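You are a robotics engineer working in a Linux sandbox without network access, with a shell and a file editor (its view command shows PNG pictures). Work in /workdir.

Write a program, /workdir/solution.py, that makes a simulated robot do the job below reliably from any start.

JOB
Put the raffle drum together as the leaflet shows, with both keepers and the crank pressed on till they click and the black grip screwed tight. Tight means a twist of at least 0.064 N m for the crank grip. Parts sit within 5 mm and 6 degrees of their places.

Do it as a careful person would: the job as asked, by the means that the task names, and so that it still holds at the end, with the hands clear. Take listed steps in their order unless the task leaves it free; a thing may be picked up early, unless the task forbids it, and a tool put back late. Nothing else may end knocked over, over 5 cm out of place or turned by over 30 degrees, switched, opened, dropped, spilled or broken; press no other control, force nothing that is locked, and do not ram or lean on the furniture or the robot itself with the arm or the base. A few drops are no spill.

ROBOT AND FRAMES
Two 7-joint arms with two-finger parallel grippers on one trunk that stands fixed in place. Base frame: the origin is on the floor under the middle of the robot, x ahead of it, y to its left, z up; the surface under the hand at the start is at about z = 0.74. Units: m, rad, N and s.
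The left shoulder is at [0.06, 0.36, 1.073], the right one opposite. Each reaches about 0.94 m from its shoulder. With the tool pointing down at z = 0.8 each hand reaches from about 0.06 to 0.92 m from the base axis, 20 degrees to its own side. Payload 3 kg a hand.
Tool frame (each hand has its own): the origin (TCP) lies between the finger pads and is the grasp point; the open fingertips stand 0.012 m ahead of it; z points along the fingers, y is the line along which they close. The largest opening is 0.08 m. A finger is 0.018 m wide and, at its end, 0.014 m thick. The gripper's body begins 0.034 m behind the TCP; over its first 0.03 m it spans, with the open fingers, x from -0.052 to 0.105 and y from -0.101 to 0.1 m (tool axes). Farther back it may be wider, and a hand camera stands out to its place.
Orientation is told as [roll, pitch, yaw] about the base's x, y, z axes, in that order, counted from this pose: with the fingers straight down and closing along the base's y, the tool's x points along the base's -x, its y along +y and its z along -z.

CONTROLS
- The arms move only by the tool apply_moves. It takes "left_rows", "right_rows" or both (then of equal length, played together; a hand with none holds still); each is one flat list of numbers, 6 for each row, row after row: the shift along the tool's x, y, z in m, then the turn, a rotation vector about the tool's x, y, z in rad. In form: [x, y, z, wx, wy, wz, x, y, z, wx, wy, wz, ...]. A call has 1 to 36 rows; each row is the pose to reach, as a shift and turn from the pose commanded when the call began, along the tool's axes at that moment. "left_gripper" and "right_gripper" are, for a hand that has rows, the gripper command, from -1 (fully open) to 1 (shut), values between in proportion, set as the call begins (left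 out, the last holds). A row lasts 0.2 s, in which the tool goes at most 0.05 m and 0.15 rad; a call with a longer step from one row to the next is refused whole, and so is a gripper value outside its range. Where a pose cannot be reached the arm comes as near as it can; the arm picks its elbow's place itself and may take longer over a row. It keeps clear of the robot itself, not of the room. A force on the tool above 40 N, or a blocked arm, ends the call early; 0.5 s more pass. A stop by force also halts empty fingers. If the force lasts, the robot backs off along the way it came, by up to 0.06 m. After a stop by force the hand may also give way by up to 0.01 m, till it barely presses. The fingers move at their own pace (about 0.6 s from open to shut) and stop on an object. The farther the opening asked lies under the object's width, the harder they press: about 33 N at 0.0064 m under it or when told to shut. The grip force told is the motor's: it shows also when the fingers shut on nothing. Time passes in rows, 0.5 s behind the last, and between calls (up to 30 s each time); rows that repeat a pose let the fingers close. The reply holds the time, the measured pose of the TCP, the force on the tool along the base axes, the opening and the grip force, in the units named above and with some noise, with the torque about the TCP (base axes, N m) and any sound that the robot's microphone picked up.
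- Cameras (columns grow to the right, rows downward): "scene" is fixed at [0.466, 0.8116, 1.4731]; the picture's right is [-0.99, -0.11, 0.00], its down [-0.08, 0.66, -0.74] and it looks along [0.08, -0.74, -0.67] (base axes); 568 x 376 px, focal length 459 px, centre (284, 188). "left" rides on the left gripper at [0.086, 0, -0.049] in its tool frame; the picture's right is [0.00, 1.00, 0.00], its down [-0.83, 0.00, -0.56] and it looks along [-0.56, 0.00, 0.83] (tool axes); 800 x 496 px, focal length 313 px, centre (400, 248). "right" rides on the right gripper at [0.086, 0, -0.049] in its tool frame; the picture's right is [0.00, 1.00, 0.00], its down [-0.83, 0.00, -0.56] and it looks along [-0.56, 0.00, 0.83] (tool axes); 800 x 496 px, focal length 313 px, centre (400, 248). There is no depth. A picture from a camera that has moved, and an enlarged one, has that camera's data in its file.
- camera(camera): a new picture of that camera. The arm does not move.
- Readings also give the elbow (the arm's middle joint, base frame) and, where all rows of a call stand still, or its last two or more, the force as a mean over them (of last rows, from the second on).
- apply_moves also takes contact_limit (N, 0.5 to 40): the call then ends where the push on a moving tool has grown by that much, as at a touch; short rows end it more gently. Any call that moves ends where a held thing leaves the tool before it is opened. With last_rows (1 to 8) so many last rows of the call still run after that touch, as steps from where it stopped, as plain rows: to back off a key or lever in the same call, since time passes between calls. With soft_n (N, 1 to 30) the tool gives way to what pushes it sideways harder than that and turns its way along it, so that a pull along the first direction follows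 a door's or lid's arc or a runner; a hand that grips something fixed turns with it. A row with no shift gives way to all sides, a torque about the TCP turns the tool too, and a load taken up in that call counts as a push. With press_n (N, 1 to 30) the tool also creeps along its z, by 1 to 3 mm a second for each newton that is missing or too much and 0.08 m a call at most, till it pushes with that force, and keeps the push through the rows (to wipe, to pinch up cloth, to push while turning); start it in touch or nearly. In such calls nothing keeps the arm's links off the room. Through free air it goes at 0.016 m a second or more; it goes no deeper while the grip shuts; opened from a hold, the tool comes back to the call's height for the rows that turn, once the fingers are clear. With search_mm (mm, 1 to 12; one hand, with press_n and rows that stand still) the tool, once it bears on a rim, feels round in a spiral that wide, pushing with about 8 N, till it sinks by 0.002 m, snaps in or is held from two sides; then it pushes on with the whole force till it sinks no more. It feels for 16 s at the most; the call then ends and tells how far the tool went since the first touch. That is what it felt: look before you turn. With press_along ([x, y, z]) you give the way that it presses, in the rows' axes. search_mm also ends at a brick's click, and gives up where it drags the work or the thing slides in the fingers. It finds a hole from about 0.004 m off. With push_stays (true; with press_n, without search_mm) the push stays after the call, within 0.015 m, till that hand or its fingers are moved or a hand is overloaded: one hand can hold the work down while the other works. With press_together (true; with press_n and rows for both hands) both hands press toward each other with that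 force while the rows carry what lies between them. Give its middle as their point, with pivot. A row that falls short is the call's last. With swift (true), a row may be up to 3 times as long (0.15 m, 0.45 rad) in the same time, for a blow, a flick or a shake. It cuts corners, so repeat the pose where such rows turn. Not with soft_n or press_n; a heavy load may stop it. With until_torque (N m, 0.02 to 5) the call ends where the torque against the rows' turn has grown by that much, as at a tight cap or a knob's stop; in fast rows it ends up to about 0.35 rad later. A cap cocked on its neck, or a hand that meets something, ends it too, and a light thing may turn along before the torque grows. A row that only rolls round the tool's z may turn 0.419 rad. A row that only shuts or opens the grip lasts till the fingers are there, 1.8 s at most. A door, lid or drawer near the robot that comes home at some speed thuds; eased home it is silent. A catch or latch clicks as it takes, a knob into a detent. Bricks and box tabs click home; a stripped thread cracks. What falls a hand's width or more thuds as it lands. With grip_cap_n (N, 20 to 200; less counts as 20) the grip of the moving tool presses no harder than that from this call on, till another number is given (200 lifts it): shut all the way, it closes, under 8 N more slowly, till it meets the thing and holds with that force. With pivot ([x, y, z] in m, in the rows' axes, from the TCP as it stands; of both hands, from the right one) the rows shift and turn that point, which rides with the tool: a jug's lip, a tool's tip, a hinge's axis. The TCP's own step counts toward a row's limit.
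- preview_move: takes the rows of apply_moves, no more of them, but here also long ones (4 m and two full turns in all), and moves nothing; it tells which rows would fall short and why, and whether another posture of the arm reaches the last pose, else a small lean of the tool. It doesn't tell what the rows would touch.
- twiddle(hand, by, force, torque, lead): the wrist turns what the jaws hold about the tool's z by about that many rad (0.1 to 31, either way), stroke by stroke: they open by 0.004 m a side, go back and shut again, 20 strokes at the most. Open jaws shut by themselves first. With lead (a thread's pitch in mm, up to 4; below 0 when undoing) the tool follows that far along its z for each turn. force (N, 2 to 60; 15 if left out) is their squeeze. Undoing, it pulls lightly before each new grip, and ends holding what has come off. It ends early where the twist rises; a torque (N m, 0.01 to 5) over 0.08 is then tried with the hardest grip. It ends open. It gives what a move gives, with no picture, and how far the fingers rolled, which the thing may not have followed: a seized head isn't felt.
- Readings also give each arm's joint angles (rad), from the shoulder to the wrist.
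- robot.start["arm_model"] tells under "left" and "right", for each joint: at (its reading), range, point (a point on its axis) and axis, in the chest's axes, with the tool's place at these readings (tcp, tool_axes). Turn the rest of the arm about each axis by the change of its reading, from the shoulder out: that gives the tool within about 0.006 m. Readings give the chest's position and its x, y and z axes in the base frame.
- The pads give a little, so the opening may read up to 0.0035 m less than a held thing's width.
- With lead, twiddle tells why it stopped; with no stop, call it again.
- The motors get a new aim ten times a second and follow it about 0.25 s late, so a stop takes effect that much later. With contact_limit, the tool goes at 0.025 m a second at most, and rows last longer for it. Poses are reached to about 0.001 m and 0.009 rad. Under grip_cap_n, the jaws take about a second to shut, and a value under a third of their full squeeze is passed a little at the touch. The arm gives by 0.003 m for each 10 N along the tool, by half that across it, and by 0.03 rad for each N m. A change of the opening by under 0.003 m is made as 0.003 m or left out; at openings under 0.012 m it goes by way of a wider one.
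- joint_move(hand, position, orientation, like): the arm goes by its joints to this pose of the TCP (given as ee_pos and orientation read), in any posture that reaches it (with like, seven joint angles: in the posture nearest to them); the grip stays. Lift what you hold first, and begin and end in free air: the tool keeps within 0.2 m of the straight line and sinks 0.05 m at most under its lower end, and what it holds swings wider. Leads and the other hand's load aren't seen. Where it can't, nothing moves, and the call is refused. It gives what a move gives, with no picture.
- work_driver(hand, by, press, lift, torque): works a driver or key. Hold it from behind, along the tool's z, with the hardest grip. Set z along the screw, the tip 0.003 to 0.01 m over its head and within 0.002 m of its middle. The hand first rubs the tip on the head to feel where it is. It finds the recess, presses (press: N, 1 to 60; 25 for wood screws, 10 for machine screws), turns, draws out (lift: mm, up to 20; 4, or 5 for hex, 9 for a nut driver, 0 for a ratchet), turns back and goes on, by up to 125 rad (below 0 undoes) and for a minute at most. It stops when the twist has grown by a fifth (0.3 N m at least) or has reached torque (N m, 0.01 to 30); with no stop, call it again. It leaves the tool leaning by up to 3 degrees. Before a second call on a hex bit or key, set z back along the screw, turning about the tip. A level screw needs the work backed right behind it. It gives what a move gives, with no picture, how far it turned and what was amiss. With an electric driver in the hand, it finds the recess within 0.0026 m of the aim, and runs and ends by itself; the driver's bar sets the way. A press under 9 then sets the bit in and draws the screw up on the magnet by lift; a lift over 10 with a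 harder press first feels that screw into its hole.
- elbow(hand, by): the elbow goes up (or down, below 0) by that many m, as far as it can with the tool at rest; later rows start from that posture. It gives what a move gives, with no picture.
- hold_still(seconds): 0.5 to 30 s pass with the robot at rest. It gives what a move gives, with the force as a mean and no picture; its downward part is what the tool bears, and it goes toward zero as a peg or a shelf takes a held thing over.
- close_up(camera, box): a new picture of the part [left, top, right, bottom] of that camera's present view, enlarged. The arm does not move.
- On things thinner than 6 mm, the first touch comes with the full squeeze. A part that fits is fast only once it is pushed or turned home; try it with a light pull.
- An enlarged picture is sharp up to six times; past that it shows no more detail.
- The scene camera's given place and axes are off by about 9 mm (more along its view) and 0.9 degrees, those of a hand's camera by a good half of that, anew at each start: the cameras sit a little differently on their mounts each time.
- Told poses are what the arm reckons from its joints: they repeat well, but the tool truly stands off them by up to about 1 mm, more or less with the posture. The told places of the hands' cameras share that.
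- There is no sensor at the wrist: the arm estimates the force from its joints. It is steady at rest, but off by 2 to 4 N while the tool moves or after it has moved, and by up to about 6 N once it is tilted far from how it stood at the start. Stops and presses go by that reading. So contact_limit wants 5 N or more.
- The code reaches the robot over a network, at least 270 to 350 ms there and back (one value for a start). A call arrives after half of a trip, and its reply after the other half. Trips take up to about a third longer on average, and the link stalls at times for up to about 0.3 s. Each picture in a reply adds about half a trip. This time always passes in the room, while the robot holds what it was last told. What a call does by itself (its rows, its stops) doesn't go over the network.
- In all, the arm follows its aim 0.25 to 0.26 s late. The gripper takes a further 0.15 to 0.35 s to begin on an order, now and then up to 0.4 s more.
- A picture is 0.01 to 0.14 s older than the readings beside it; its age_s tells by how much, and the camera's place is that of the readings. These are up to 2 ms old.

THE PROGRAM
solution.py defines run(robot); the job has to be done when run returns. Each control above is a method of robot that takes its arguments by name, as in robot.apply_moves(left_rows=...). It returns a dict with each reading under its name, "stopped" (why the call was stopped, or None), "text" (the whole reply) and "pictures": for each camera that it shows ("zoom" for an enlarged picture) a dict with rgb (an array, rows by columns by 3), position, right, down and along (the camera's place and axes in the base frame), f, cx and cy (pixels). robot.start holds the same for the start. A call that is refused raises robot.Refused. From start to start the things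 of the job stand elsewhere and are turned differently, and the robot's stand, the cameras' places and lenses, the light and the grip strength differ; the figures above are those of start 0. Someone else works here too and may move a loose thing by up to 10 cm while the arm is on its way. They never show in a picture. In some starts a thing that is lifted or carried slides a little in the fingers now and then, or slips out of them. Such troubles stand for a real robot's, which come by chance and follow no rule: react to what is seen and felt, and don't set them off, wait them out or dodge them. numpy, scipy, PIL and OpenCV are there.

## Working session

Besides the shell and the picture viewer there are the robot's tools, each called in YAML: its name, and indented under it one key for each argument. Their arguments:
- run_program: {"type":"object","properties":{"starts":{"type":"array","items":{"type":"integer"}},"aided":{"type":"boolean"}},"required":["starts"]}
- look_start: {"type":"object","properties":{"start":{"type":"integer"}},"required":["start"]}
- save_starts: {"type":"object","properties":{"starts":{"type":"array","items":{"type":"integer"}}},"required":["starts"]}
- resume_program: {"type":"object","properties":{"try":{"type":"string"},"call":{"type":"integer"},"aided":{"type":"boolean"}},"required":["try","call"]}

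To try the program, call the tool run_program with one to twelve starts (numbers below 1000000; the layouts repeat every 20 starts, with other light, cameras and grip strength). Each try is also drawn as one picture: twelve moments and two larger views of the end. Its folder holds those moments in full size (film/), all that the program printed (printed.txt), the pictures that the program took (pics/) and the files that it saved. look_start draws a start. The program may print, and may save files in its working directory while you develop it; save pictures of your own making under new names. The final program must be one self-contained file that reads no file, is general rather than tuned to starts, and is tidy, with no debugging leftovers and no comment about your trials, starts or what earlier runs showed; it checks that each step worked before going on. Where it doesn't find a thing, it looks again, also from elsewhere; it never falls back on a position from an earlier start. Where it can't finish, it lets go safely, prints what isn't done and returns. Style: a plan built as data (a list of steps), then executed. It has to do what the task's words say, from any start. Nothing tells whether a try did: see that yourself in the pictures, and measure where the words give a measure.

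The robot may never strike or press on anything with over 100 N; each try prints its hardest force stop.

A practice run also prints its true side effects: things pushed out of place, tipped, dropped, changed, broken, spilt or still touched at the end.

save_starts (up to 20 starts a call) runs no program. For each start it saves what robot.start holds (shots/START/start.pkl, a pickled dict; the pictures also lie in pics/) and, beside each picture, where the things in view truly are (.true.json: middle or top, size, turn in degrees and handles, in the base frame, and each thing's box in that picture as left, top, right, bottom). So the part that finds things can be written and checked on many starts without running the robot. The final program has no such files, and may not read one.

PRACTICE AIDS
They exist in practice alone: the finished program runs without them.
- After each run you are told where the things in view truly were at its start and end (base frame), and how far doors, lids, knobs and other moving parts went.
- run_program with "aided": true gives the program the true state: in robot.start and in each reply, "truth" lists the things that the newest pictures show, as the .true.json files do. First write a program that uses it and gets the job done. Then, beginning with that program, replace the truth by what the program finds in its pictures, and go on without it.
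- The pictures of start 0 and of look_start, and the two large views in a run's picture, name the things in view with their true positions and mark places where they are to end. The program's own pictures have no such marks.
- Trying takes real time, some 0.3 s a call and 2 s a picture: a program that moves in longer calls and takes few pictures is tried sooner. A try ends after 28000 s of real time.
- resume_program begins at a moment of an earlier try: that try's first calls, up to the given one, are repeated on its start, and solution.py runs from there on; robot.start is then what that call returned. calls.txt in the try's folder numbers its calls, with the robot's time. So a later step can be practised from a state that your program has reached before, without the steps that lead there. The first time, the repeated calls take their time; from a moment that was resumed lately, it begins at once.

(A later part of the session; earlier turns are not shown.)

```bash
cd /workdir && cat dev/m4_arm.py dev/m6_plan.py
```

```text
# ---------------------------------------------------------------- the arms

DOWN = pose(turn=np.diag([-1.0, 1, -1]))


class Setback(Exception):
    """A check has failed; the step may be tried again."""


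class Slide(Setback):
    """A part has slid so far in the fingers that its moves have to be planned anew."""


class Kinematics:
    """An arm whose joints turn about z, y, z, y, z, y, z when it stands straight up."""

    AXES = (2, 1, 2, 1, 2, 1, 2)

    def __init__(self, model, chest):
        points, axes = np.array(model["point"] + [model["tcp"]]), unit(model["axis"])
        for i, angle in enumerate(model["at"]):
            R = Rotation.from_rotvec(-angle * axes[i]).as_matrix()
            points[i + 1:] = (points[i + 1:] - points[i]) @ R.T + points[i]
            axes[i + 1:] = axes[i + 1:] @ R.T
        self.signs = np.sign(axes[range(7), self.AXES])
        self.shoulder = points[0] + chest
        self.upper, self.fore, self.hand = (np.diff(points[[0, 3, 5, 7]], axis=0)) * (1, 0, 1)
        self.low, self.high = np.array(model["range"]).T

    def links(self, q):
        """The poses of elbow, wrist and tool."""
        R = list(itertools.accumulate([turns(a, v) for a, v in zip(self.AXES, q * self.signs)], np.matmul))
        elbow = self.shoulder + R[2] @ self.upper
        wrist = elbow + R[3] @ self.fore
        return pose(elbow, R[3]), pose(wrist, R[4]), pose(wrist + R[5] @ self.hand, R[6])

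    def tool(self, q):
        return self.links(q)[2]

    def balls(self, q):
        """Centres and radii of balls that enclose the arm behind the gripper."""
        elbow, wrist, tool = self.links(q)
        balls = [(elbow, (0, 0.035, 0), 0.075), (elbow, (0, -0.035, 0), 0.075)]
        balls += [(wrist, (0, 0, z), 0.062) for z in (-0.3, -0.22, 0)]
        balls += [(wrist, (0, side * y, z), r) for side in (-1, 1)
                  for y, z, r in ((0.075, 0, 0.055), (0.08, -0.07, 0.04), (0.06, -0.14, 0.04))]
        balls += [(tool, (0, 0, z), 0.052) for z in (-0.13, -0.17, -0.21, -0.24)]
        balls += [(tool, (0.045, side * 0.045, -0.125), 0.03) for side in (-1, 1)]
        return np.array([(*apply(T, centre), radius) for T, centre, radius in balls])

    def leeway(self, q):
        """How far (rad) postures are from the joints' ends and from the stretched arm."""
        return np.minimum(np.minimum(q - self.low, self.high - q).min(-1), (q[..., 3] - 0.55) * 0.7)

    def postures(self, T, leeway=0.05):
        """Joint angles that put the tool at T, sampled over the last joint's range."""
        q7 = np.tile(np.arange(self.low[6], self.high[6], 0.02) * self.signs[6], 2)
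        branch = np.repeat([1, -1], len(q7) // 2)
        R6 = T[:3, :3] @ turns(2, -q7)
        reach = T[:3, 3] - R6 @ self.hand - self.shoulder
        l1, l2 = np.linalg.norm(self.upper), np.linalg.norm(self.fore)
        with np.errstate(invalid="ignore"):
            bend = np.arccos((np.sum(reach ** 2, 1) - l1 ** 2 - l2 ** 2) / (2 * l1 * l2))
            q4 = bend + np.arctan2(*self.upper[::2]) - np.arctan2(*self.fore[::2])
            a = turns(1, -q4) @ self.upper + self.fore
            b = np.einsum("nji,nj->ni", R6, reach)
            q6 = branch * np.arccos(a[:, 2] / np.hypot(b[:, 0], b[:, 2])) - np.arctan2(b[:, 0], b[:, 2])
        c = np.einsum("nij,nj->ni", turns(1, q6), b)
        q5 = np.arctan2(a[:, 1], a[:, 0]) - np.arctan2(c[:, 1], c[:, 0])
        R3 = R6 @ turns(1, -q6) @ turns(2, -q5) @ turns(1, -q4)
        q = np.vstack([np.c_[np.arctan2(s * R3[:, 1, 2], s * R3[:, 0, 2]), s * np.arccos(R3[:, 2, 2].clip(-1, 1)),
                             np.arctan2(s * R3[:, 2, 1], -s * R3[:, 2, 0]), q4, q5, q6, q7] for s in (1, -1)])
        q = q[~np.isnan(q).any(1)] * self.signs
        middle = (self.low + self.high) / 2
        q = wrap(q - middle) + middle
        return q[self.leeway(q) > leeway]

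    def nearest(self, T, q, leeway=0.05):
        """The posture for T that the arm takes when it comes from q on a short way, or None."""
        Q = self.postures(T, leeway)
        distance = np.linalg.norm(Q - q, axis=1)
        if len(Q) and distance.min() < 0.5 + np.dot(gap(self.tool(q), T), (7, 1.5)):
            return Q[distance.argmin()]

    def easiest(self, T):
        Q = self.postures(T)
        return Q[self.strain(Q).argmin()]

    def strain(self, q):
        """A cost that favours postures with the elbow up and the joints far from their ends."""
        return 0.25 / (self.leeway(q) + 0.05) + 0.6 * q[..., 2] ** 2 + 0.3 * q[..., 0] ** 2


class Arm:
    """One arm with its gripper and camera. It keeps count of the pose last commanded, since rows start there."""

    def __init__(self, robot, name, readings):
        self.robot, self.name, self.readings = robot, name, readings
        self.kin = Kinematics(readings["arm_model"][name], readings["chest position"])
        self.side = np.sign(self.kin.shoulder[1])
        self.parked = self.kin.easiest(pose((0.36, 0.5 * self.side, 1.12)) @ DOWN)
        self.aim, self.clicks = self.T, 0
        self.fix = self.grasp = self.load = self.way_out = None

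    def reading(self, name):
        return np.array(self.readings[f"{self.name}_{name}"])

    @property
    def T(self):
        return pose(self.reading("ee_pos"), Rotation.from_euler("xyz", self.reading("orientation")).as_matrix()) @ DOWN

    @property
    def q(self):
        return self.reading("joint angles")

    @property
    def width(self):
        return float(self.reading("width"))

    def resistance(self, way):
        return -self.reading("ft_force") @ way

    def call(self, control, **arguments):
        reply = control(**arguments)
        self.readings.update(reply)
        self.clicks += "snap" in reply["text"]
        if reply["stopped"]:
            self.aim = self.T
        if self.load and self.width < self.grasp.width / 3:
            thing, self.load, self.grasp = self.load, None, None
            thing.lay(None)
            raise Setback(f"the {thing.kind.name} slipped out of the fingers")
        return reply

    def follow(self, poses, pace=25 * MM, touch=None):
        """Goes through the poses on straight lines. With `touch` (N), tells whether a touch ended it."""
        path = [self.aim]
        for T in poses:
            start = path[-1]
            count = int(np.ceil(max(*np.divide(gap(start, T), (pace, 0.085)), 1)))
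            path += [blend(start, T, (i + 1) / count) for i in range(count)]
        options = {"contact_limit": touch} if touch else {}
        for first in range(1, len(path), 36):
            rows = [twist(inv(self.aim) @ T) for T in path[first:first + 36]]
            self.aim = path[first:first + 36][-1]
            stopped = self.call(self.robot.apply_moves, **{f"{self.name}_rows": np.ravel(rows).tolist()},
                                **options)["stopped"]
            if stopped and not touch:
                raise Setback(f"the {self.name} arm was stopped: {stopped}")
            if stopped:
                return True
            if np.any(np.greater(gap(self.T, self.aim), (0.025, 0.12))):
                self.swing(self.q)
                raise Setback(f"the {self.name} arm fell short of its aim")
        return False

    def jaws(self, opening):
        command = float(np.clip(1 - opening / 0.04, -1, 1))
        self.call(self.robot.apply_moves, **{f"{self.name}_rows": [0.0] * 6, f"{self.name}_gripper": command})

    def swing(self, q):
        """Goes to a posture by the joints, in strides that the arm accepts."""
        stops = np.linspace(self.q, q, 4 * int(np.abs(q - self.q)[:6].max() / 0.9 + 1) + 1)
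        while len(stops) > 1:
            stride = next((n for n in (4, 2, 3, 1, 5, 6, 8) if n < len(stops) and self.reaches(stops[n])), None)
            if stride is None:
                raise Setback(f"the {self.name} arm refused a move")
            stops = stops[stride:]

    def reaches(self, q):
        """Makes one move by the joints; tells whether it was accepted."""
        T = self.kin.tool(q)
        R = (T @ DOWN)[:3, :3]
        yaw = heading(R[:, 0])
        R = turns(2, -yaw) @ R
        angles = np.array([np.arctan2(-R[1, 2], R[1, 1]), np.arctan2(-R[2, 0], R[0, 0]), yaw])
        before, self.aim = self.aim, T
        try:
            stopped = self.call(self.robot.joint_move, hand=self.name, position=T[:3, 3].tolist(),
                                orientation=angles.tolist(), like=q.tolist())["stopped"]
        except self.robot.Refused:
            self.aim = before
            return False
        if stopped:
            raise Setback(f"the {self.name} arm was stopped: {stopped}")
        return True

    def picture(self, points=None, zoom=4):
        """The camera's whole picture, or the part of it around some points, enlarged."""
        if points is not None:
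            whole = self.robot.start["pictures"][self.name]
            size = np.array(whole["rgb"].shape[1::-1])
            local = apply(inv(self.T @ MOUNT @ self.fix), points)
            pixels = (whole["f"] * local[:, :2] / np.maximum(local[:, 2:], 1e-3) + size / 2).clip(0, size)
            half = size / 2 * max(1 / zoom, *(np.ptp(pixels, axis=0) + 50) / size)
            if half[0] < 0.45 * size[0]:
                middle = ((pixels.min(0) + pixels.max(0)) / 2).clip(half, size - half)
                part = np.r_[middle - half, middle + half].clip(0, np.r_[size, size]).tolist()
                return self.robot.close_up(camera=self.name, box=part)["pictures"]["zoom"]
        return self.robot.camera(camera=self.name)["pictures"][self.name]

    def calibrate(self):
        """Finds how the camera sits on its mount; tells whether that worked."""
        self.jaws(0.08)
        self.fix, _ = locate_camera([self.picture()], np.eye(4), 4 * MM, steps=4)
        pads = [self.picture(apply(self.T, [(0, y, 0.002)]), zoom=5) for y in (-0.045, 0.045)]
        fix, score = locate_camera(pads, self.fix, 1 * MM)
        self.fix = fix if score > 0.8 else None
        return score > 0.8


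# ---------------------------------------------------------------- planning moves

BACK = pose((0, 0, -0.07))
FIRST_TURN = 4.4


@dataclass
class Obstacles:
    """Placed solids, each with the berth that it is given, and balls (x, y, z, radius)."""
    bodies: list = field(default_factory=list)
    balls: np.ndarray = field(default_factory=lambda: np.zeros((0, 4)))

    def with_bodies(self, bodies):
        return Obstacles(self.bodies + [(*body, 0) for body in bodies], self.balls)

    def with_arm(self, arm, q, opening):
        hand = [(*body, 8 * MM) for body in gripper(arm.kin.tool(q), opening)]
        return Obstacles(self.bodies + hand, np.vstack([self.balls, arm.kin.balls(q) + (0, 0, 0, 0.015)]))

    def gap_to(self, bodies, enough=0.03):
        for solid, T in bodies:
            for other, S, berth in self.bodies:
                berth += 2 * MM * (solid is PALM)
                enough = clearance(solid, T, other, S, enough + berth) - berth
                if enough < 0:
                    return enough
            enough = np.min(solid.distance(apply(inv(T), self.balls[:, :3])) - self.balls[:, 3], initial=enough)
        return enough

    def gap_to_balls(self, balls):
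        centres, radii = balls[:, :3], balls[:, 3]
        gaps = [centres[:, 2] - TABLE - TableTop.CLUTTER]
        gaps += [solid.distance(apply(inv(T), centres)) - berth for solid, T, berth in self.bodies]
        gaps += [np.linalg.norm(centres - ball[:3], axis=1) - ball[3] for ball in self.balls]
        return np.min(np.array(gaps) - radii)


@dataclass(eq=False)
class Move:
    """A hand's visit to a part at the pose T, with its postures there, drawn back empty, and lifted."""
    arm: Arm
    grasp: Grasp
    T: np.ndarray
    cost: float
    at: np.ndarray
    back: np.ndarray
    lifted: np.ndarray = None
    action: str = None
    detail: object = None

    def meant(self, action, detail=None, cost=0.0):
        return replace(self, action=action, detail=detail, cost=self.cost + cost)


def cheapest(moves):
    return min(filter(None, moves), key=lambda move: move.cost, default=None)


class Bench:
    """What is known of the table, the things on it and the two arms."""

    def __init__(self, arms, kinds):
        self.arms = arms
        self.things = [Thing(kind) for kind in kinds]
        self.top = None
        self.mishaps = Counter()

    def the(self, kind):
        return next(thing for thing in self.things if thing.kind is kind)

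    def placed(self):
        return [thing for thing in self.things if thing.place is not None]

    def lying(self):
        """The parts that lie loose."""
        return [thing for thing in self.placed() if thing.kind.grasps and thing.parent is None]

    def spare(self, kind):
        return [thing for thing in self.placed() if thing.kind is kind and not thing.joint]

    def mounted(self, kind=None):
        return [thing for thing in self.things if thing.joint and kind in (None, thing.kind)]

    def free_seats(self, joint):
        return [(host, seat) for host in self.things if host.kind is joint.host for seat in joint.seats
                if not any(thing.parent is host and thing.seat is seat for thing in self.things)]

    def other(self, arm):
        return self.arms[arm is self.arms[0]]

    def over_table(self, bodies):
        points = np.vstack([apply(T, solid.probes) for solid, T in bodies])
        return np.min(self.top.height(points) if self.top else points[:, 2] - TABLE)


class Planner:
    """Finds moves that keep `leeway` (rad) in the joints and a `berth` round all that isn't being worked on."""

    def __init__(self, bench, leeway=0.1, berth=2 * MM):
        self.bench, self.leeway, self.berth = bench, leeway, berth

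    def obstacles(self, *ignored):
        def berth(thing):
            return 0 if thing.joint else self.berth + 10 * MM * (thing.kind is LEAFLETS)
        return Obstacles([(*thing.body, berth(thing)) for thing in self.bench.placed() if thing not in ignored])

    def reach(self, arm, grasp, T, obstacles, lift=None, roll=0.0):
        """The visit with that grasp, during which the part moves by `lift` or the tool rolls; None if it can't be."""
        kin, tool = arm.kin, T @ grasp.G
        if np.linalg.norm(tool[:3, 3] - kin.shoulder) > 1 or tool[2, 2] > 0.3:
            return None
        Q = kin.postures(tool, self.leeway)
        rolled = Q + np.eye(7)[6] * roll * kin.signs[6]
        fits = kin.leeway(rolled) > self.leeway
        if not fits.any():
            return None
        Q, strain = Q[fits], np.maximum(kin.strain(Q[fits]), kin.strain(rolled[fits]))
        ends = [tool @ BACK] + ([] if lift is None else [pose(lift) @ tool])
        room = 0.012
        for P in [tool, *(blend(tool, end, share) for end in ends for share in (0.25, 0.55, 1)), *rolling(tool, roll)]:
            hand = gripper(P, grasp.opening)
            if self.bench.over_table(hand) < 0.8 * MM or (room := obstacles.gap_to(hand, room)) < 0:
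< truncated lines 336-422 >
...          return joint is STUD or seats(arm, joint, [host.T @ seat for host, seat in bench.free_seats(joint)])

        return any(map(serves, bench.arms))

    def in_the_way(self, bodies):
        """The lying parts that these bodies would touch or make hard to pick up."""
        now, zone = self.obstacles(*self.bench.lying()), Obstacles().with_bodies(bodies)

        def shut_in(part):
            easy, hard = (cheapest(self.picks(part, around)) for around in (now, now.with_bodies(bodies)))
            return easy is not None and (hard is None or hard.cost > easy.cost + 1.5)

        return [part for part in self.bench.lying()
                if part.kind is not SIGNS and (zone.gap_to([part.body]) < 0.012 or shut_in(part))]

    def part_for(self, joint):
        """A part that can be brought to the joint, if possible the one nearest to the base; None if there is none."""
        base = self.bench.the(BASES)
        parts = sorted(self.bench.spare(joint.part), key=lambda part: (not part.parent, gap(part.T, base.T)[0]))
        return next((part for part in parts if self.route(part, joint)), None)

    def ready(self, joint):
        """Whether the joint can be made without moving the base."""
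        if joint is STUD:
            grip = self.bench.the(GRIPS)
            return self.workable(joint) and bool(grip.parent or any(self.picks(grip, self.obstacles(grip))))
        return self.workable(joint) and bool(self.part_for(joint))

    def spots(self, thing, keep_out):
        """Poses in which a part could be laid down, on bare table and well apart from all else."""
        top, solid = self.bench.top, thing.kind.solid
        others = [other.body for other in self.bench.placed() if other is not thing]
        spare = top.space(others + list(keep_out)) - solid.radius
        merit = spare.clip(max=0.06) - 0.2 * np.linalg.norm(top.grid - (0.48, 0), axis=2)
        merit[spare < 0.012] = -np.inf
        for _ in range(6):
            if np.isfinite(merit.max()):
                spot = top.grid[np.unravel_index(merit.argmax(), merit.shape)]
                merit[np.linalg.norm(top.grid - spot, axis=2) < 0.09] = -np.inf
                for rest, yaw in itertools.product(thing.kind.rests, range(0, 360, 45)):
                    if apply(rest, solid.corners)[:, 2].min() < 1 * MM:
                        yield pose((*spot, TABLE), Z * yaw * DEG) @ rest

    def route(self, thing, joint=None, keep_out=()):
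        """The cheapest picks, hand-overs and put-downs that bring a part to a seat, or else out of the way."""
        bench, kind = self.bench, thing.kind
        obstacles = self.obstacles(thing)
        holds = list(itertools.product(bench.arms, kind.grasps))
        places = [thing.T, *self.spots(thing, keep_out)]
        meetings = [[pose((max(0.46, bench.top.front + 0.13), y, z), turns(2, yaw * DEG) @ R @ turns(1, lean * DEG))
                     for yaw in (0, 45) for R in Rotation.create_group("O").as_matrix()]
                    for y, z, lean in ((0, 0.94, 0), (0, 1.05, 0), (0, 1, 45), (-0.12, 0.96, 0), (0.12, 0.96, 0),
                                       (0, 1.13, 0), (0, 1.1, 45))]

        @cache
        def offers(hold, meeting):
            moves = (self.reach(*hold, P, obstacles) for P in meetings[meeting]
                     if obstacles.gap_to([(kind.solid, P)]) > 0.02)
            return list(filter(None, moves))

        def passes(mover, stayer):
            """Whether one arm can come and go while the other stays."""
            crowd = Obstacles().with_arm(stayer.arm, stayer.at, stayer.grasp.width)
            return all(crowd.gap_to_balls(mover.arm.kin.balls(q)) > 0
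                       for q in (mover.at, *np.linspace(mover.back, mover.arm.parked, 10)))

        def hand_over(giver, taker):
            twins = [twin for twin in kind.twins if fit_together(giver[1], taker[1], twin)]
            best = None
            for meeting in range(len(meetings) if twins else 0):
                pairs = [(given, self.reach(*taker, given.T @ twin, obstacles))
                         for given in offers(giver, meeting) for twin in twins]
                best = cheapest([best] + [taken.meant("hand_over", given, given.cost + 0.4 * meeting)
                                          for given, taken in pairs
                                          if taken and passes(taken, given) and passes(given, taken)])
                if best and best.cost < giver[1].cost + taker[1].cost + 3.5 + 0.4 * meeting:
                    break
            return best

        def visit(action, hold, place):
            around = obstacles.with_bodies(keep_out if place else ())
            lift = self.way_off(kind, places[place])
            move = cheapest(self.reach(*hold, places[place] @ twin, around, lift) for twin in kind.twins)
            return move and move.meant(action)

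        def seat(hold):
            moves = [(self.seating(*hold, joint, host.T @ S, obstacles), (joint, host, S))
                     for host, S in bench.free_seats(joint)]
            return cheapest(move.meant("seat", where) for move, where in moves if move)

        steadied = {arm: self.hold(bench.other(arm), joint, obstacles) for arm in bench.arms if joint and joint.steadied}
        start = (thing.parent, thing.parent.grasp) if thing.parent else 0
        endings = {hold: seat(hold) for hold in filter(None, [start, *holds]) if joint and hold[1].final
                   and (not joint.steadied or steadied[hold[0]])}
        endings = {hold: move for hold, move in endings.items() if move}

        def still_to_pay(state):
            if not joint:
                return 0
            return endings[state].cost if state in endings else min(m.cost for m in endings.values()) + (
                1.5 if isinstance(state, int) else 6)

        def options(state):
            """The next states, each with its toll, the least that its move may cost, and the search for that."""
            if isinstance(state, int):
                return [(hold, 0, 1.5 + hold[1].cost, partial(visit, "pick", hold, state)) for hold in holds]
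            return ([(hold, 3, 3 + hold[1].cost + state[1].cost, partial(hand_over, state, hold))
                     for hold in holds if hold[0] is not state[0]]
                    + [(place, 4, 1.5, partial(visit, "put", state, place)) for place in range(1, len(places))])

        order, done = itertools.count(), set()
        queue = [(0, 0, 0, start, [], None)]
        while queue and (endings or not joint):
            _, _, cost, state, moves, search_move = heapq.heappop(queue)
            if state in done:
                continue
            if search_move:
                least, move = search_move[0], search_move[1]()
                if move:
                    cost += max(move.cost, least)
                    heapq.heappush(queue, (cost + still_to_pay(state), -next(order), cost, state, moves + [move], None))
                continue
            if state is None or not joint and isinstance(state, int) and state > 0:
                return moves
            done.add(state)
            if state in endings:
                heapq.heappush(queue, (cost + endings[state].cost, -next(order), 0, None, moves + [endings[state]], None))
            for after, toll, least, look_for in options(state):
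                heapq.heappush(queue, (cost + toll + least + still_to_pay(after), next(order), cost + toll, after,
                                       moves, (least, look_for)))

    def base_path(self, joint, movable):
        """The cheapest way to slide the base over bare table to where the joint can be made with ease."""
        bench, top = self.bench, self.bench.top
        base = bench.the(BASES)
        start, stride = base.T, 4
        fixed = [thing for thing in bench.placed() if thing.parent is None and thing not in (base, *movable)]
        cell = top.cells(start[:3, 3])
        thinned = np.s_[cell[0] % stride::stride, cell[1] % stride::stride]

        def space_round_base(things):
            space, layers = top.space([thing.body for thing in things]), []
            for k in range(18):
                shape = top.footprint([(BASE, pose((*top.grid[40, 40], 0), start[:3, :3]) @ spin(Z, k * 10 * DEG))])
                layers.append(cv2.erode(space, shape[:81, :81].astype(np.uint8))[thinned])
            return np.array(layers * 2)

        free, centres = space_round_base(fixed), top.grid[thinned] - top.grid[tuple(cell)] + start[:2, 3]
        origin = (0, *(cell // stride))
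        toll = 1 + (0.035 - free).clip(min=0) ** 2 * 1e4 + 2 * (space_round_base(movable) < np.minimum(free, 0.02))
        toll[(free < min(0.01, max(free[origin], top.CELL))) | (np.abs(centres[..., 1]) > 0.35)
             | (centres[..., 0] > max(0.74, start[0, 3] + 0.02))] = np.inf
        toll[origin] = 1
        nodes, edges = np.arange(toll.size).reshape(toll.shape), []
        for step in list(itertools.product((-1, 0, 1), repeat=3))[:13]:
            weight = (toll + np.roll(toll, step, (0, 1, 2))) * np.linalg.norm(np.multiply(step, (1.2, 1, 1)))
            edges.append(np.array([weight, nodes, np.roll(nodes, step, (0, 1, 2))])[:, np.isfinite(weight)])
        weights, *ends = np.hstack(edges)
        costs, before = dijkstra(coo_matrix((weights, np.array(ends, int)), (toll.size,) * 2), directed=False,
                                 indices=nodes[origin], return_predecessors=True)

        def place(node):
            k, i, j = np.unravel_index(node, toll.shape)
            return pose((*centres[i, j], start[2, 3]), start[:3, :3]) @ spin(Z, k * 10 * DEG)

        goals = nodes[:, origin[1] % 2::2, origin[2] % 2::2].ravel()
        goals = sorted(goals[np.isfinite(costs[goals])], key=lambda node: costs[node] + 6 * toll.flat[node])
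        try:
            for judge in (Planner(bench, 0.25, 12 * MM), self):
                for goal in goals[1:600]:
                    base.T = place(goal)
                    if judge.workable(joint) and (joint.part is not SIGNS or self.ready(joint)):
                        return [place(node) for node in traced(before, goal)]
        finally:
            base.T = start

    def drag(self, path):
        """The visit to a post by which the base can be led farthest along the path."""
        bench, moves = self.bench, []
        base = bench.the(BASES)
        others = self.obstacles(base, *bench.mounted())
        for arm, post, grasp in itertools.product(bench.arms, bench.mounted(POSTS), POST_HOLDS):
            move = self.reach(arm, grasp, post.T, self.obstacles(post))
            q, count = move and move.at, 0
            while q is not None and count + 1 < len(path):
                tool = path[count + 1] @ post.place @ grasp.G
                q = arm.kin.nearest(tool, q, 0.2)
                if (q is None or arm.kin.nearest(tool @ BACK, q, 0.15) is None
                        or min(others.gap_to(gripper(tool, grasp.opening)), others.gap_to_balls(arm.kin.balls(q))) < 0.008):
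                    break
                count += 1
            if count:
                moves.append(move.meant("drag", (post, path[1:count + 1]), -5 * count))
        return cheapest(moves)

    def way(self, arm, goal):
        """Postures through which the arm can swing to the goal, clear of all else."""
        bench, kin, other = self.bench, arm.kin, self.bench.other(arm)
        obstacles = self.obstacles(arm.load).with_arm(other, other.q, other.width)
        space = arm.load and bench.top.space([])
        sags = [] if not arm.load else [0, 15 * DEG] if arm.load.kind is DRUMS else [0]

        def room(q):
            tool = kin.tool(q)
            bodies = gripper(tool, arm.width) + [(arm.load.kind.solid, tool @ spin(Y, sag) @ arm.load.place)
                                                 for sag in sags]
            return min(obstacles.gap_to(bodies), bench.over_table(bodies), obstacles.gap_to_balls(kin.balls(q)))

        def inland(q):
            return space[tuple(bench.top.cells(kin.tool(q)[:3, 3]))] if arm.load else 0

        def escapes(q):
            """Postures with the tool raised, drawn back or drawn to the arm's own side."""
            T = kin.tool(q)
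            rises = [max(height - T[2, 3], 0) * Z for height in (0.93, 1.03, 1.15)]
            inward = 0.15 * (kin.shoulder - T[:3, 3]) * (1, 1, 0)
            shifts = rises + [rises[1] + inward, rises[2] + inward, -0.1 * T[:3, 2], 0.25 * arm.side * Y]
            postures = (kin.nearest(pose(shift) @ T, q) for shift in shifts if shift.any())
            return [posture for posture in postures if posture is not None]

        ends = [(q, 0.7 * room(q) - 1 * MM) for q in (arm.q, goal)]
        least_inland = 0.8 * min(inland(arm.q), inland(goal), 0.1)
        stations = [arm.q, goal, arm.parked, *escapes(arm.q), *escapes(goal)]
        near_ends = len(stations)
        stations = np.array(stations + [station for q in np.linspace(arm.q, goal, 5)[1:-1] for station in escapes(q)])

        def lack(q):
            """The room that is lacking; a load that strays from over the bare table counts as a little."""
            wanted = min(0.025, *(gap + 0.04 * np.abs(q - end).max() for end, gap in ends))
            return max(wanted - room(q), 0.5 * MM * (inland(q) < least_inland))

        @cache
        def blocked(i, j, bearable):
            count = int(np.abs(stations[j] - stations[i]) @ (12, 12, 10, 10, 6, 6, 4)) + 2
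            return any(lack(q) > bearable for q in np.linspace(stations[i], stations[j], count)[1:-1])

        for bearable, count in itertools.product((0, 1 * MM, 8 * MM, 16 * MM), (near_ends, len(stations))):
            lengths = np.linalg.norm(stations[:count] - stations[:count, None], axis=2) + 0.3
            lengths[:, [lack(q) > bearable and i > 1 for i, q in enumerate(stations[:count])]] = 0
            while way := traced(dijkstra(lengths, indices=0, return_predecessors=True)[1], 1)[1:]:
                leg = next((leg for leg in zip([0] + way, way) if blocked(*leg, bearable)), None)
                if leg is None:
                    return stations[way]
                lengths[leg] = 0
        raise Setback(f"the {arm.name} arm has no clear way")


def traced(before, goal):
    """The nodes that lead to the goal, given each node's predecessor."""
    return (traced(before, before[goal]) if before[goal] >= 0 else []) + [goal]


def rolling(tool, roll):
    return [tool @ spin(Z, a) for a in np.linspace(0, roll, int(np.ceil(abs(roll) / 0.2)) + 1)[1:]]


def fit_together(first, second, twin):
    """Whether two hands can hold one part with these grasps, and each can come and go while the other holds."""
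    grasps = [(first, first.G), (second, twin @ second.G)]
    return all(Obstacles().with_bodies(gripper(G, holding.width)).gap_to(
        gripper(blend(H, H @ BACK, share), moving.opening)) > 3 * MM
        for (holding, G), (moving, H) in (grasps, grasps[::-1]) for share in (0, 0.3, 0.6, 1))
```

```bash
cd /workdir && cat dev/m8_job.py dev/m9_main.py
```

```text
# ---------------------------------------------------------------- doing the job

KIT = [LEAFLETS, BASES, DRUMS, POSTS, POSTS, SIGNS, RESTS, CRANKS, GRIPS, KEEPERS, KEEPERS]
# Rounds of lookouts for the left hand (x, y, z, pitch and yaw in degrees); the right hand mirrors them.
LOOKOUTS = [[(0.36, 0.22, 1.15, 0, 0), (0.6, 0.22, 1.14, 25, 0)],
            [(0.45, 0.05, 1.1, 25, 0), (0.74, 0.28, 1.14, 10, -80)]]
HANGING, RAISED = 0.0, np.pi
TOUCH = 7
FIRM_PUSH = 34
TIGHT = 0.15


def outline(thing):
    return apply(thing.T, thing.kind.solid.corners)


def assembly(base):
    """The big parts as they will stand on a base with that pose."""
    return [(joint.part.solid, base @ seat) for joint in (MORTISE, SLOT, FORKS) for seat in joint.seats]


class Job:
    """The skills. Each raises a Setback where a check fails, and does nothing where its work is done already."""

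    def __init__(self, robot):
        readings = dict(robot.start)
        self.bench = Bench([Arm(robot, name, readings) for name in ("left", "right")], KIT)
        self.planner = Planner(self.bench)
        self.hatch_is_known = self.grip_is_tight = False

    # ---- getting about

    def let_go(self, arm):
        """Backs out the way the hand came in, keeping hold only of a part that it carries."""
        if arm.grasp and not arm.load:
            grasp, arm.grasp = arm.grasp, None
            arm.jaws(grasp.opening)
        if arm.way_out is not None:
            (entry, way), arm.way_out = arm.way_out, None
            arm.follow([pose(way * max((entry - arm.aim[:3, 3]) @ way, 0)) @ arm.aim], 12 * MM)

    def travel(self, arm, q):
        self.let_go(arm)
        if np.abs(q - arm.q).max() > 0.02:
            for posture in self.planner.way(arm, q):
                arm.swing(posture)

    def park(self, *arms):
        for arm in arms or self.bench.arms:
            self.let_go(arm)
        for arm in arms or self.bench.arms:
            q = self.planner.waiting(arm)
            if np.abs(q - arm.q).max() > 0.2:
                self.travel(arm, q)

    # ---- looking

    def look_round(self, lookouts, points=None, whole=True):
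        """Views from the lookouts: of all that is in sight, and enlarged ones of the points."""
        views, enlarged = [], []
        self.park()
        for arm in self.bench.arms:
            for x, y, z, pitch, yaw in lookouts * (arm.load is None):
                T = pose((x, y * arm.side, z), Z * yaw * DEG * arm.side) @ spin(Y, pitch * DEG) @ DOWN
                self.travel(arm, arm.kin.easiest(T))
                if arm.fix is not None or arm.calibrate():
                    views += [look(self.bench, arm)] if whole else []
                    enlarged += [] if points is None else [look(self.bench, arm, points, zoom=6)]
            self.park(arm)
        return views, enlarged

    def survey(self):
        """Finds all things afresh, from more lookouts where it has to. Returns enlarged views of the base."""
        bench, base, views, site_views = self.bench, self.bench.the(BASES), [], []
        for lookouts in LOOKOUTS:
            more = self.look_round(lookouts, None if base.place is None else apply(base.T, SITE))
            views, site_views = views + more[0], site_views + more[1]
            if any(arm.fix is None for arm in bench.arms):
                continue
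            for part, T in take_stock(bench, views, site_views):
                around = [apply(T, part.kind.solid.corners) + 0.025 * way for way in (X, Y, Z, -X, -Y, -Z)]
                _, close = self.look_round(lookouts, np.vstack(around), whole=False)
                T = examine(part.kind, T, [view.onto(part) for view in close])
                if T is not None or not part.joint:
                    part.lay(T)
            if bench.placed() == bench.things:
                break
        for kind in (LEAFLETS, BASES):
            if bench.the(kind).place is None:
                raise Setback(f"can't find the {kind.name}")
        if not bench.top:
            for view in views:
                view.scene |= {thing: thing.body for thing in bench.placed()}
            bench.top = TableTop(views, [thing.body for thing in bench.placed() if thing.kind is not LEAFLETS])
        self.hatch_is_known = bool(bench.mounted(DRUMS))
        return site_views

    def must_see(self, thing, views):
        if not locate(thing, views):
            if thing in self.bench.lying():
                thing.lay(None)
            raise Setback(f"the {thing.kind.name} isn't where it was")

    def watch(self, arm, *points):
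        """A view of the arm's load and the points, by which the load's place in the fingers is corrected."""
        part = arm.load
        for subject in (np.vstack([outline(part), *points]), None):
            view = look(self.bench, arm, subject)
            found = sight_load(part, view)
            if found.score > SEEN_IN_HAND:
                break
        else:
            self.set_down(arm)
        part.place = inv(view.tool) @ found.T
        view.scene[part] = part.body
        if np.any(np.greater(gap(arm.grasp.G, inv(part.place)), (4 * MM, 5 * DEG))):
            arm.grasp = replace(arm.grasp, G=inv(part.place))
            raise Slide(f"the {part.kind.name} keeps sliding in the fingers")
        return view

    # ---- handling parts

    def close_in(self, thing, move):
        """Brings the open fingers to their place on a thing, by sight. Returns the tool's pose for that."""
        bench, arm, grasp = self.bench, move.arm, move.grasp
        self.let_go(arm)
        arm.jaws(grasp.opening)
        self.travel(arm, move.back)
        twin, views = inv(thing.T) @ move.T, []
        for near in (False, True):
            views.append(look(bench, arm, outline(thing)))
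            self.must_see(thing, views)
            tool = thing.T @ twin @ grasp.G
            if not near:
                arm.follow([tool @ BACK])
                arm.way_out = arm.aim[:3, 3], -tool[:3, 2]
            if arm.follow([tool], 5 * MM, TOUCH + 2):
                raise Setback(f"the fingers met something on the way to the {thing.kind.name}")
        arm.grasp = grasp
        return tool

    def take(self, thing, move):
        """Grips a thing; returns its place in the fingers."""
        arm, tool = move.arm, self.close_in(thing, move)
        arm.jaws(0)
        if abs(arm.width - move.grasp.width) > 3.5 * MM:
            raise Setback(f"the fingers didn't close squarely on the {thing.kind.name}")
        return pose((inv(arm.T) @ tool)[:3, 3] * (1, 0, 1)) @ inv(move.grasp.G)

    def pick(self, part, move):
        arm, lift = move.arm, self.planner.way_off(part.kind, part.T)
        self.park(self.bench.other(arm))
        part.place = self.take(part, move)
        part.parent, arm.load, arm.way_out = arm, part, (arm.aim[:3, 3] + lift, unit(lift))
        self.let_go(arm)

    def hand_over(self, part, move):
        giver, taker = move.detail.arm, move.arm
        self.park(taker)
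        self.travel(giver, move.detail.at)
        self.watch(giver)
        giver.follow([move.detail.T @ inv(part.place)])
        part.T = move.T
        part.place = self.take(part, move)
        part.parent, taker.load, giver.load, taker.way_out = taker, part, None, None
        giver.way_out = (giver.aim @ BACK)[:3, 3], -giver.aim[:3, 2]
        self.park(giver)

    def put(self, part, move):
        arm = move.arm
        self.park(self.bench.other(arm))
        self.travel(arm, move.lifted)
        self.watch(arm)
        tool = move.T @ inv(part.place)
        arm.follow([pose(part.kind.lift * Z) @ tool])
        arm.way_out = arm.aim[:3, 3], Z
        if arm.follow([pose(5 * MM * Z) @ tool], 5 * MM, TOUCH):
            raise Setback(f"something lies where the {part.kind.name} was to be put")
        arm.follow([pose(-0.5 * MM * Z) @ tool], 1 * MM, TOUCH)
        part.lay(move.T)
        self.release(arm)

    def set_down(self, arm):
        """Lowers a part that is held amiss till it touches the table, and lets go of it."""
        part, move = arm.load, needed(self.planner.landing(arm), f"put the {arm.load.kind.name} down")
        self.park(self.bench.other(arm))
        self.travel(arm, move.lifted)
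        arm.follow([pose((TABLE + 13 * MM - arm.aim[2, 3]) * Z) @ arm.aim], 3 * MM, TOUCH)
        part.lay(None)
        self.release(arm)
        raise Setback(f"the {part.kind.name} was held amiss and has been put down")

    def release(self, arm):
        arm.load, arm.way_out = None, ((arm.aim @ BACK)[:3, 3], -arm.aim[:3, 2])
        self.let_go(arm)

    def seat(self, part, move):
        """Lines a part up with its seat by sight, slides it on and fastens it."""
        bench, arm, (joint, host, seat) = self.bench, move.arm, move.detail
        twin, depth = inv(host.T @ seat) @ move.T, joint.depth * MM
        self.park(bench.other(arm))
        self.travel(arm, move.lifted)
        if joint.steadied:
            self.steady(bench.other(arm), joint)

        def tool_at(height, offset=(0, 0)):
            return host.T @ seat @ pose((*offset, height)) @ twin @ inv(part.place)

        views, clicks = [], arm.clicks
        for height in (depth + 8 * MM, depth + 3 * MM):
            views.append(self.watch(arm, apply(host.T @ seat, part.kind.solid.corners)))
            self.must_see(host, views)
            if joint.guide:
                aim_at_guide(joint, host, seat, views)
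            arm.way_out = arm.way_out or (arm.aim[:3, 3], move.T[:3, 2])
            arm.follow([tool_at(self.height(part, host, seat))])
            if arm.follow([tool_at(height)], 5 * MM, TOUCH):
                raise Setback(f"the {part.kind.name} met something on the way to its place")
        lag = inv(arm.T) @ arm.aim
        for offset in feeling(joint, apply(inv(host.T @ seat), views[-1].camera[:3, 3])):
            arm.follow([tool_at(depth + 3 * MM, offset) @ lag])
            arm.follow([tool_at(-3 * MM, offset) @ lag], 1.5 * MM, TOUCH - 1)
            if self.height(part, host, seat) < joint.short * MM or arm.clicks > clicks:
                break
            arm.follow([tool_at(depth + 3 * MM, offset) @ lag])
        else:
            raise Setback(f"the {part.kind.name} doesn't go in")
        if joint.fastening == "click":
            self.press_home(arm, -move.T[:3, 2], clicks)
        if joint.fastening == "thread":
            arm.follow(rolling(arm.aim @ pose(2 * MM * Z), FIRST_TURN))
            self.grip_is_tight = False
        part.parent, part.place, part.joint, part.seat = host, seat, joint, seat
        self.release(arm)
        self.must_see(part, [look(bench, arm, outline(part))])

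    def height(self, part, host, seat):
        return (inv(host.T @ seat) @ part.T)[2, 3]

    def press_home(self, arm, way, clicks_before):
        for _ in range(20):
            if arm.clicks == clicks_before and arm.resistance(way) < FIRM_PUSH:
                arm.follow([pose(1.5 * MM * way) @ arm.aim])
        arm.follow([pose(way * ((arm.T - arm.aim)[:3, 3] @ way)) @ arm.aim], 3 * MM)
        if arm.clicks == clicks_before:
            raise Setback("no click was heard")

    def bring(self, part, joint=None, zone=(), slides=6):
        """Takes a part to a seat of the joint, or else to a free spot outside the zone."""
        for move in needed(self.planner.route(part, joint, zone), f"move the {part.kind.name}"):
            try:
                getattr(self, move.action)(part, move)
            except Slide:
                if not slides:
                    raise
                return self.bring(part, joint, zone, slides - 1)
            except Setback:
                self.bench.mishaps[move.arm, move.grasp] += 1
                raise

    def steady(self, arm, joint):
        if arm.grasp in (POST_HOLDS if joint is SQUARE else DRUM_HOLDS):
            return
        move = needed(self.planner.hold(arm, joint, self.planner.obstacles()), "steady the drum")
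        if joint is SQUARE:
            self.take(move.detail, move)
            return
        self.close_in(move.detail, move)
        if not arm.follow([pose(-0.022 * Z) @ arm.aim], 1.5 * MM, TOUCH - 1):
            raise Setback("the fingertips don't feel the drum")
        arm.follow([pose(-4 * MM * Z) @ arm.aim], 2 * MM)
        self.must_see(move.detail, [look(self.bench, arm, outline(move.detail))])

    # ---- making room

    def put_aside(self, parts, zone=()):
        for part in parts:
            if self.planner.route(part, keep_out=zone):
                self.bring(part, zone=zone)

    def empty_hands(self, but=None):
        """Puts down all that is held but parts of one kind; tells whether there was anything."""
        arms = [arm for arm in self.bench.arms if arm.load and arm.load.kind is not but]
        for arm in arms:
            self.put_aside([arm.load])
            if arm.load:
                self.set_down(arm)
        return bool(arms)

    def clear_site(self):
        if not self.bench.mounted():
            zone = assembly(self.bench.the(BASES).T)
            self.put_aside([part for part in self.planner.in_the_way(zone) if part.kind is not POSTS], zone)

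    def make_room(self, joint):
        """Leads the base by a post to where both hands can get at the joint."""
        bench, planner = self.bench, self.planner
        movable = [part for part in bench.lying() if part.kind is not SIGNS]
        while True:
            path = needed(planner.base_path(joint, movable), f"get at the place of the {joint.part.name}")
            zone = [(BASE, T) for T in path[1:]] + assembly(path[-1])
            in_the_way = [part for part in planner.in_the_way(zone) if part in movable]
            stuck = [part for part in in_the_way if not planner.route(part, keep_out=zone)]
            if not stuck:
                break
            movable = [part for part in movable if part not in stuck]
        self.put_aside(in_the_way, zone)
        move = needed(planner.drag(path), "move the base")
        arm, base, (post, path) = move.arm, bench.the(BASES), move.detail
        self.park(bench.other(arm))
        self.take(post, move)
        hold = inv(base.T) @ pose(0.5 * MM * Z) @ arm.aim
        try:
            if arm.follow([T @ hold for T in path], 5 * MM, 20):
                raise Setback("the base met something")
        finally:
            moved = arm.T @ inv(hold)
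            base.T = pose((*moved[:2, 3], base.T[2, 3]), Z * heading(moved[:, 0]))
            self.release(arm)
        self.survey()

    # ---- the steps of the plan

    def mount(self, joint):
        bench = self.bench
        while bench.free_seats(joint):
            if not bench.spare(joint.part):
                raise Setback(f"can't find the {joint.part.name}")
            self.empty_hands(but=joint.part)
            for _ in range(5):
                if self.planner.ready(joint):
                    break
                if not self.empty_hands():
                    self.make_room(joint)
            if joint is STUD:
                self.turn_crank(RAISED, 12 * DEG)
            self.bring(needed(self.planner.part_for(joint), f"bring the {joint.part.name} to its place"), joint)

    def find_hatch(self):
        if not self.hatch_is_known:
            self.survey()

    def crank_short_of(self, goal):
        """The angle by which the crank has yet to turn."""
        up = (inv(self.bench.the(BASES).T) @ self.bench.the(CRANKS).T)[:3, 1]
        return wrap(goal - np.arctan2(-up[1], up[2]))

    def turn_crank(self, goal, tolerance=3 * DEG):
        bench, planner = self.bench, self.planner
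        drum, crank = bench.the(DRUMS), bench.the(CRANKS)
        angle_to_go = partial(self.crank_short_of, goal)
        if abs(angle_to_go()) < tolerance:
            return
        self.empty_hands()
        fixed = planner.obstacles(crank, *bench.mounted(GRIPS), *bench.lying())
        move = needed(cheapest(planner.turning(arm, crank.T, angle_to_go(), fixed) for arm in bench.arms),
                      "turn the crank")
        sweep = [body for T in rolling(crank.T @ move.grasp.G, -move.detail)
                 for back in (pose(), BACK) for body in gripper(T @ back, move.grasp.opening)]
        self.put_aside([part for part in bench.lying() if Obstacles().with_bodies(sweep).gap_to([part.body]) < 0.01],
                       sweep)
        self.take(crank, move)
        self.park(bench.other(move.arm))
        angle = move.detail + wrap(angle_to_go() - move.detail)
        move.arm.follow(rolling(move.arm.aim, -angle))
        drum.place = drum.place @ spin(X, angle)

    def tighten(self):
        if self.grip_is_tight:
            return
        bench, planner = self.bench, self.planner
        self.turn_crank(RAISED, 30 * DEG)
        grip = bench.the(GRIPS)
        move = needed(cheapest(planner.seating(arm, GRIPS.grasps[0], STUD, grip.T, planner.obstacles(grip))
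                               for arm in bench.arms), "get at the grip")
        arm = move.arm
        self.steady(bench.other(arm), STUD)
        self.take(grip, move)

        def comes_tight(by):
            reply = arm.call(arm.robot.twiddle, hand=arm.name, by=by, force=20, torque=TIGHT, lead=1)
            arm.aim = arm.T
            return "twist" in (reply["stopped"] or "")

        for _ in range(3):
            self.grip_is_tight = comes_tight(25) and comes_tight(2)
            if self.grip_is_tight:
                return
            arm.jaws(0)
            arm.follow([arm.aim @ pose(3 * MM * Z)], 1 * MM, TOUCH)
        raise Setback("the grip doesn't come tight")

    def inspect(self):
        """Looks the whole drum over, with the hands clear of it."""
        views = self.survey()
        for part in (thing for thing in self.bench.things if thing.kind in JOINT_OF):
            if not (part.joint and locate(part, views)):
                raise Setback(f"the {part.kind.name} isn't in its place")
            off = twist(inv(part.seat) @ part.place)
            if np.linalg.norm(off[:3]) > 4 * MM or np.linalg.norm(off[3:]) > 5 * DEG:
                raise Setback(f"the {part.kind.name} sits askew")


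def needed(plan, purpose):
    if not plan:
        raise Setback(f"found no way to {purpose}")
    return plan


def feeling(joint, eye):
    """The offsets at which a part is tried on its seat. Sight is least sure along the line to the eye."""
    grid = np.array(list(itertools.product(range(-5, 6), repeat=2))) * joint.catch * 1.5 * MM
    return grid[np.argsort(np.linalg.norm(grid @ turns(2, heading(eye))[:2, :2] * (1, 1.5), axis=1))[:29]]


# ---------------------------------------------------------------- the plan

@dataclass(eq=False)
class Step:
    text: str
    skill: object
    arguments: tuple = ()


PLAN = [
    Step("find the parts", Job.survey),
    Step("move parts that would be shut in away from the base", Job.clear_site),
    Step("stand both posts in the base", Job.mount, (MORTISE,)),
    Step("set the sign in its slot", Job.mount, (SLOT,)),
    Step("lay the drum in the forks", Job.mount, (FORKS,)),
    Step("press both keepers on till they click", Job.mount, (FORK_TOP,)),
    Step("see which side of the drum the hatch is on", Job.find_hatch),
    Step("press the crank on till it clicks", Job.mount, (SQUARE,)),
    Step("start the grip on the crank's stud", Job.mount, (STUD,)),
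    Step("screw the grip tight", Job.tighten),
    Step("let the crank hang down", Job.turn_crank, (HANGING,)),
    Step("check the drum with the hands clear", Job.inspect),
]
TRIES = 5


def run(robot):
    """Works through the plan. After a setback it looks round afresh and goes on with what isn't done."""
    job, setbacks, reached = Job(robot), [], 0
    while all(setbacks.count(step) < TRIES for step in PLAN):
        try:
            for number, step in enumerate(PLAN):
                reached = max(reached, number)
                step.skill(job, *step.arguments)
            print("The raffle drum is put together.")
            return
        except (Setback, robot.Refused) as setback:
            print(f"Setback while trying to {step.text}: {setback}.")
            setbacks.append(step)
    for clear_up in (job.empty_hands, job.empty_hands, *(partial(job.park, arm) for arm in job.bench.arms)):
        try:
            clear_up()
        except (Setback, robot.Refused) as setback:
            print(f"Setback while letting go: {setback}.")
    print("Not done: " + "; ".join(step.text for step in PLAN[reached:]) + ".")
```

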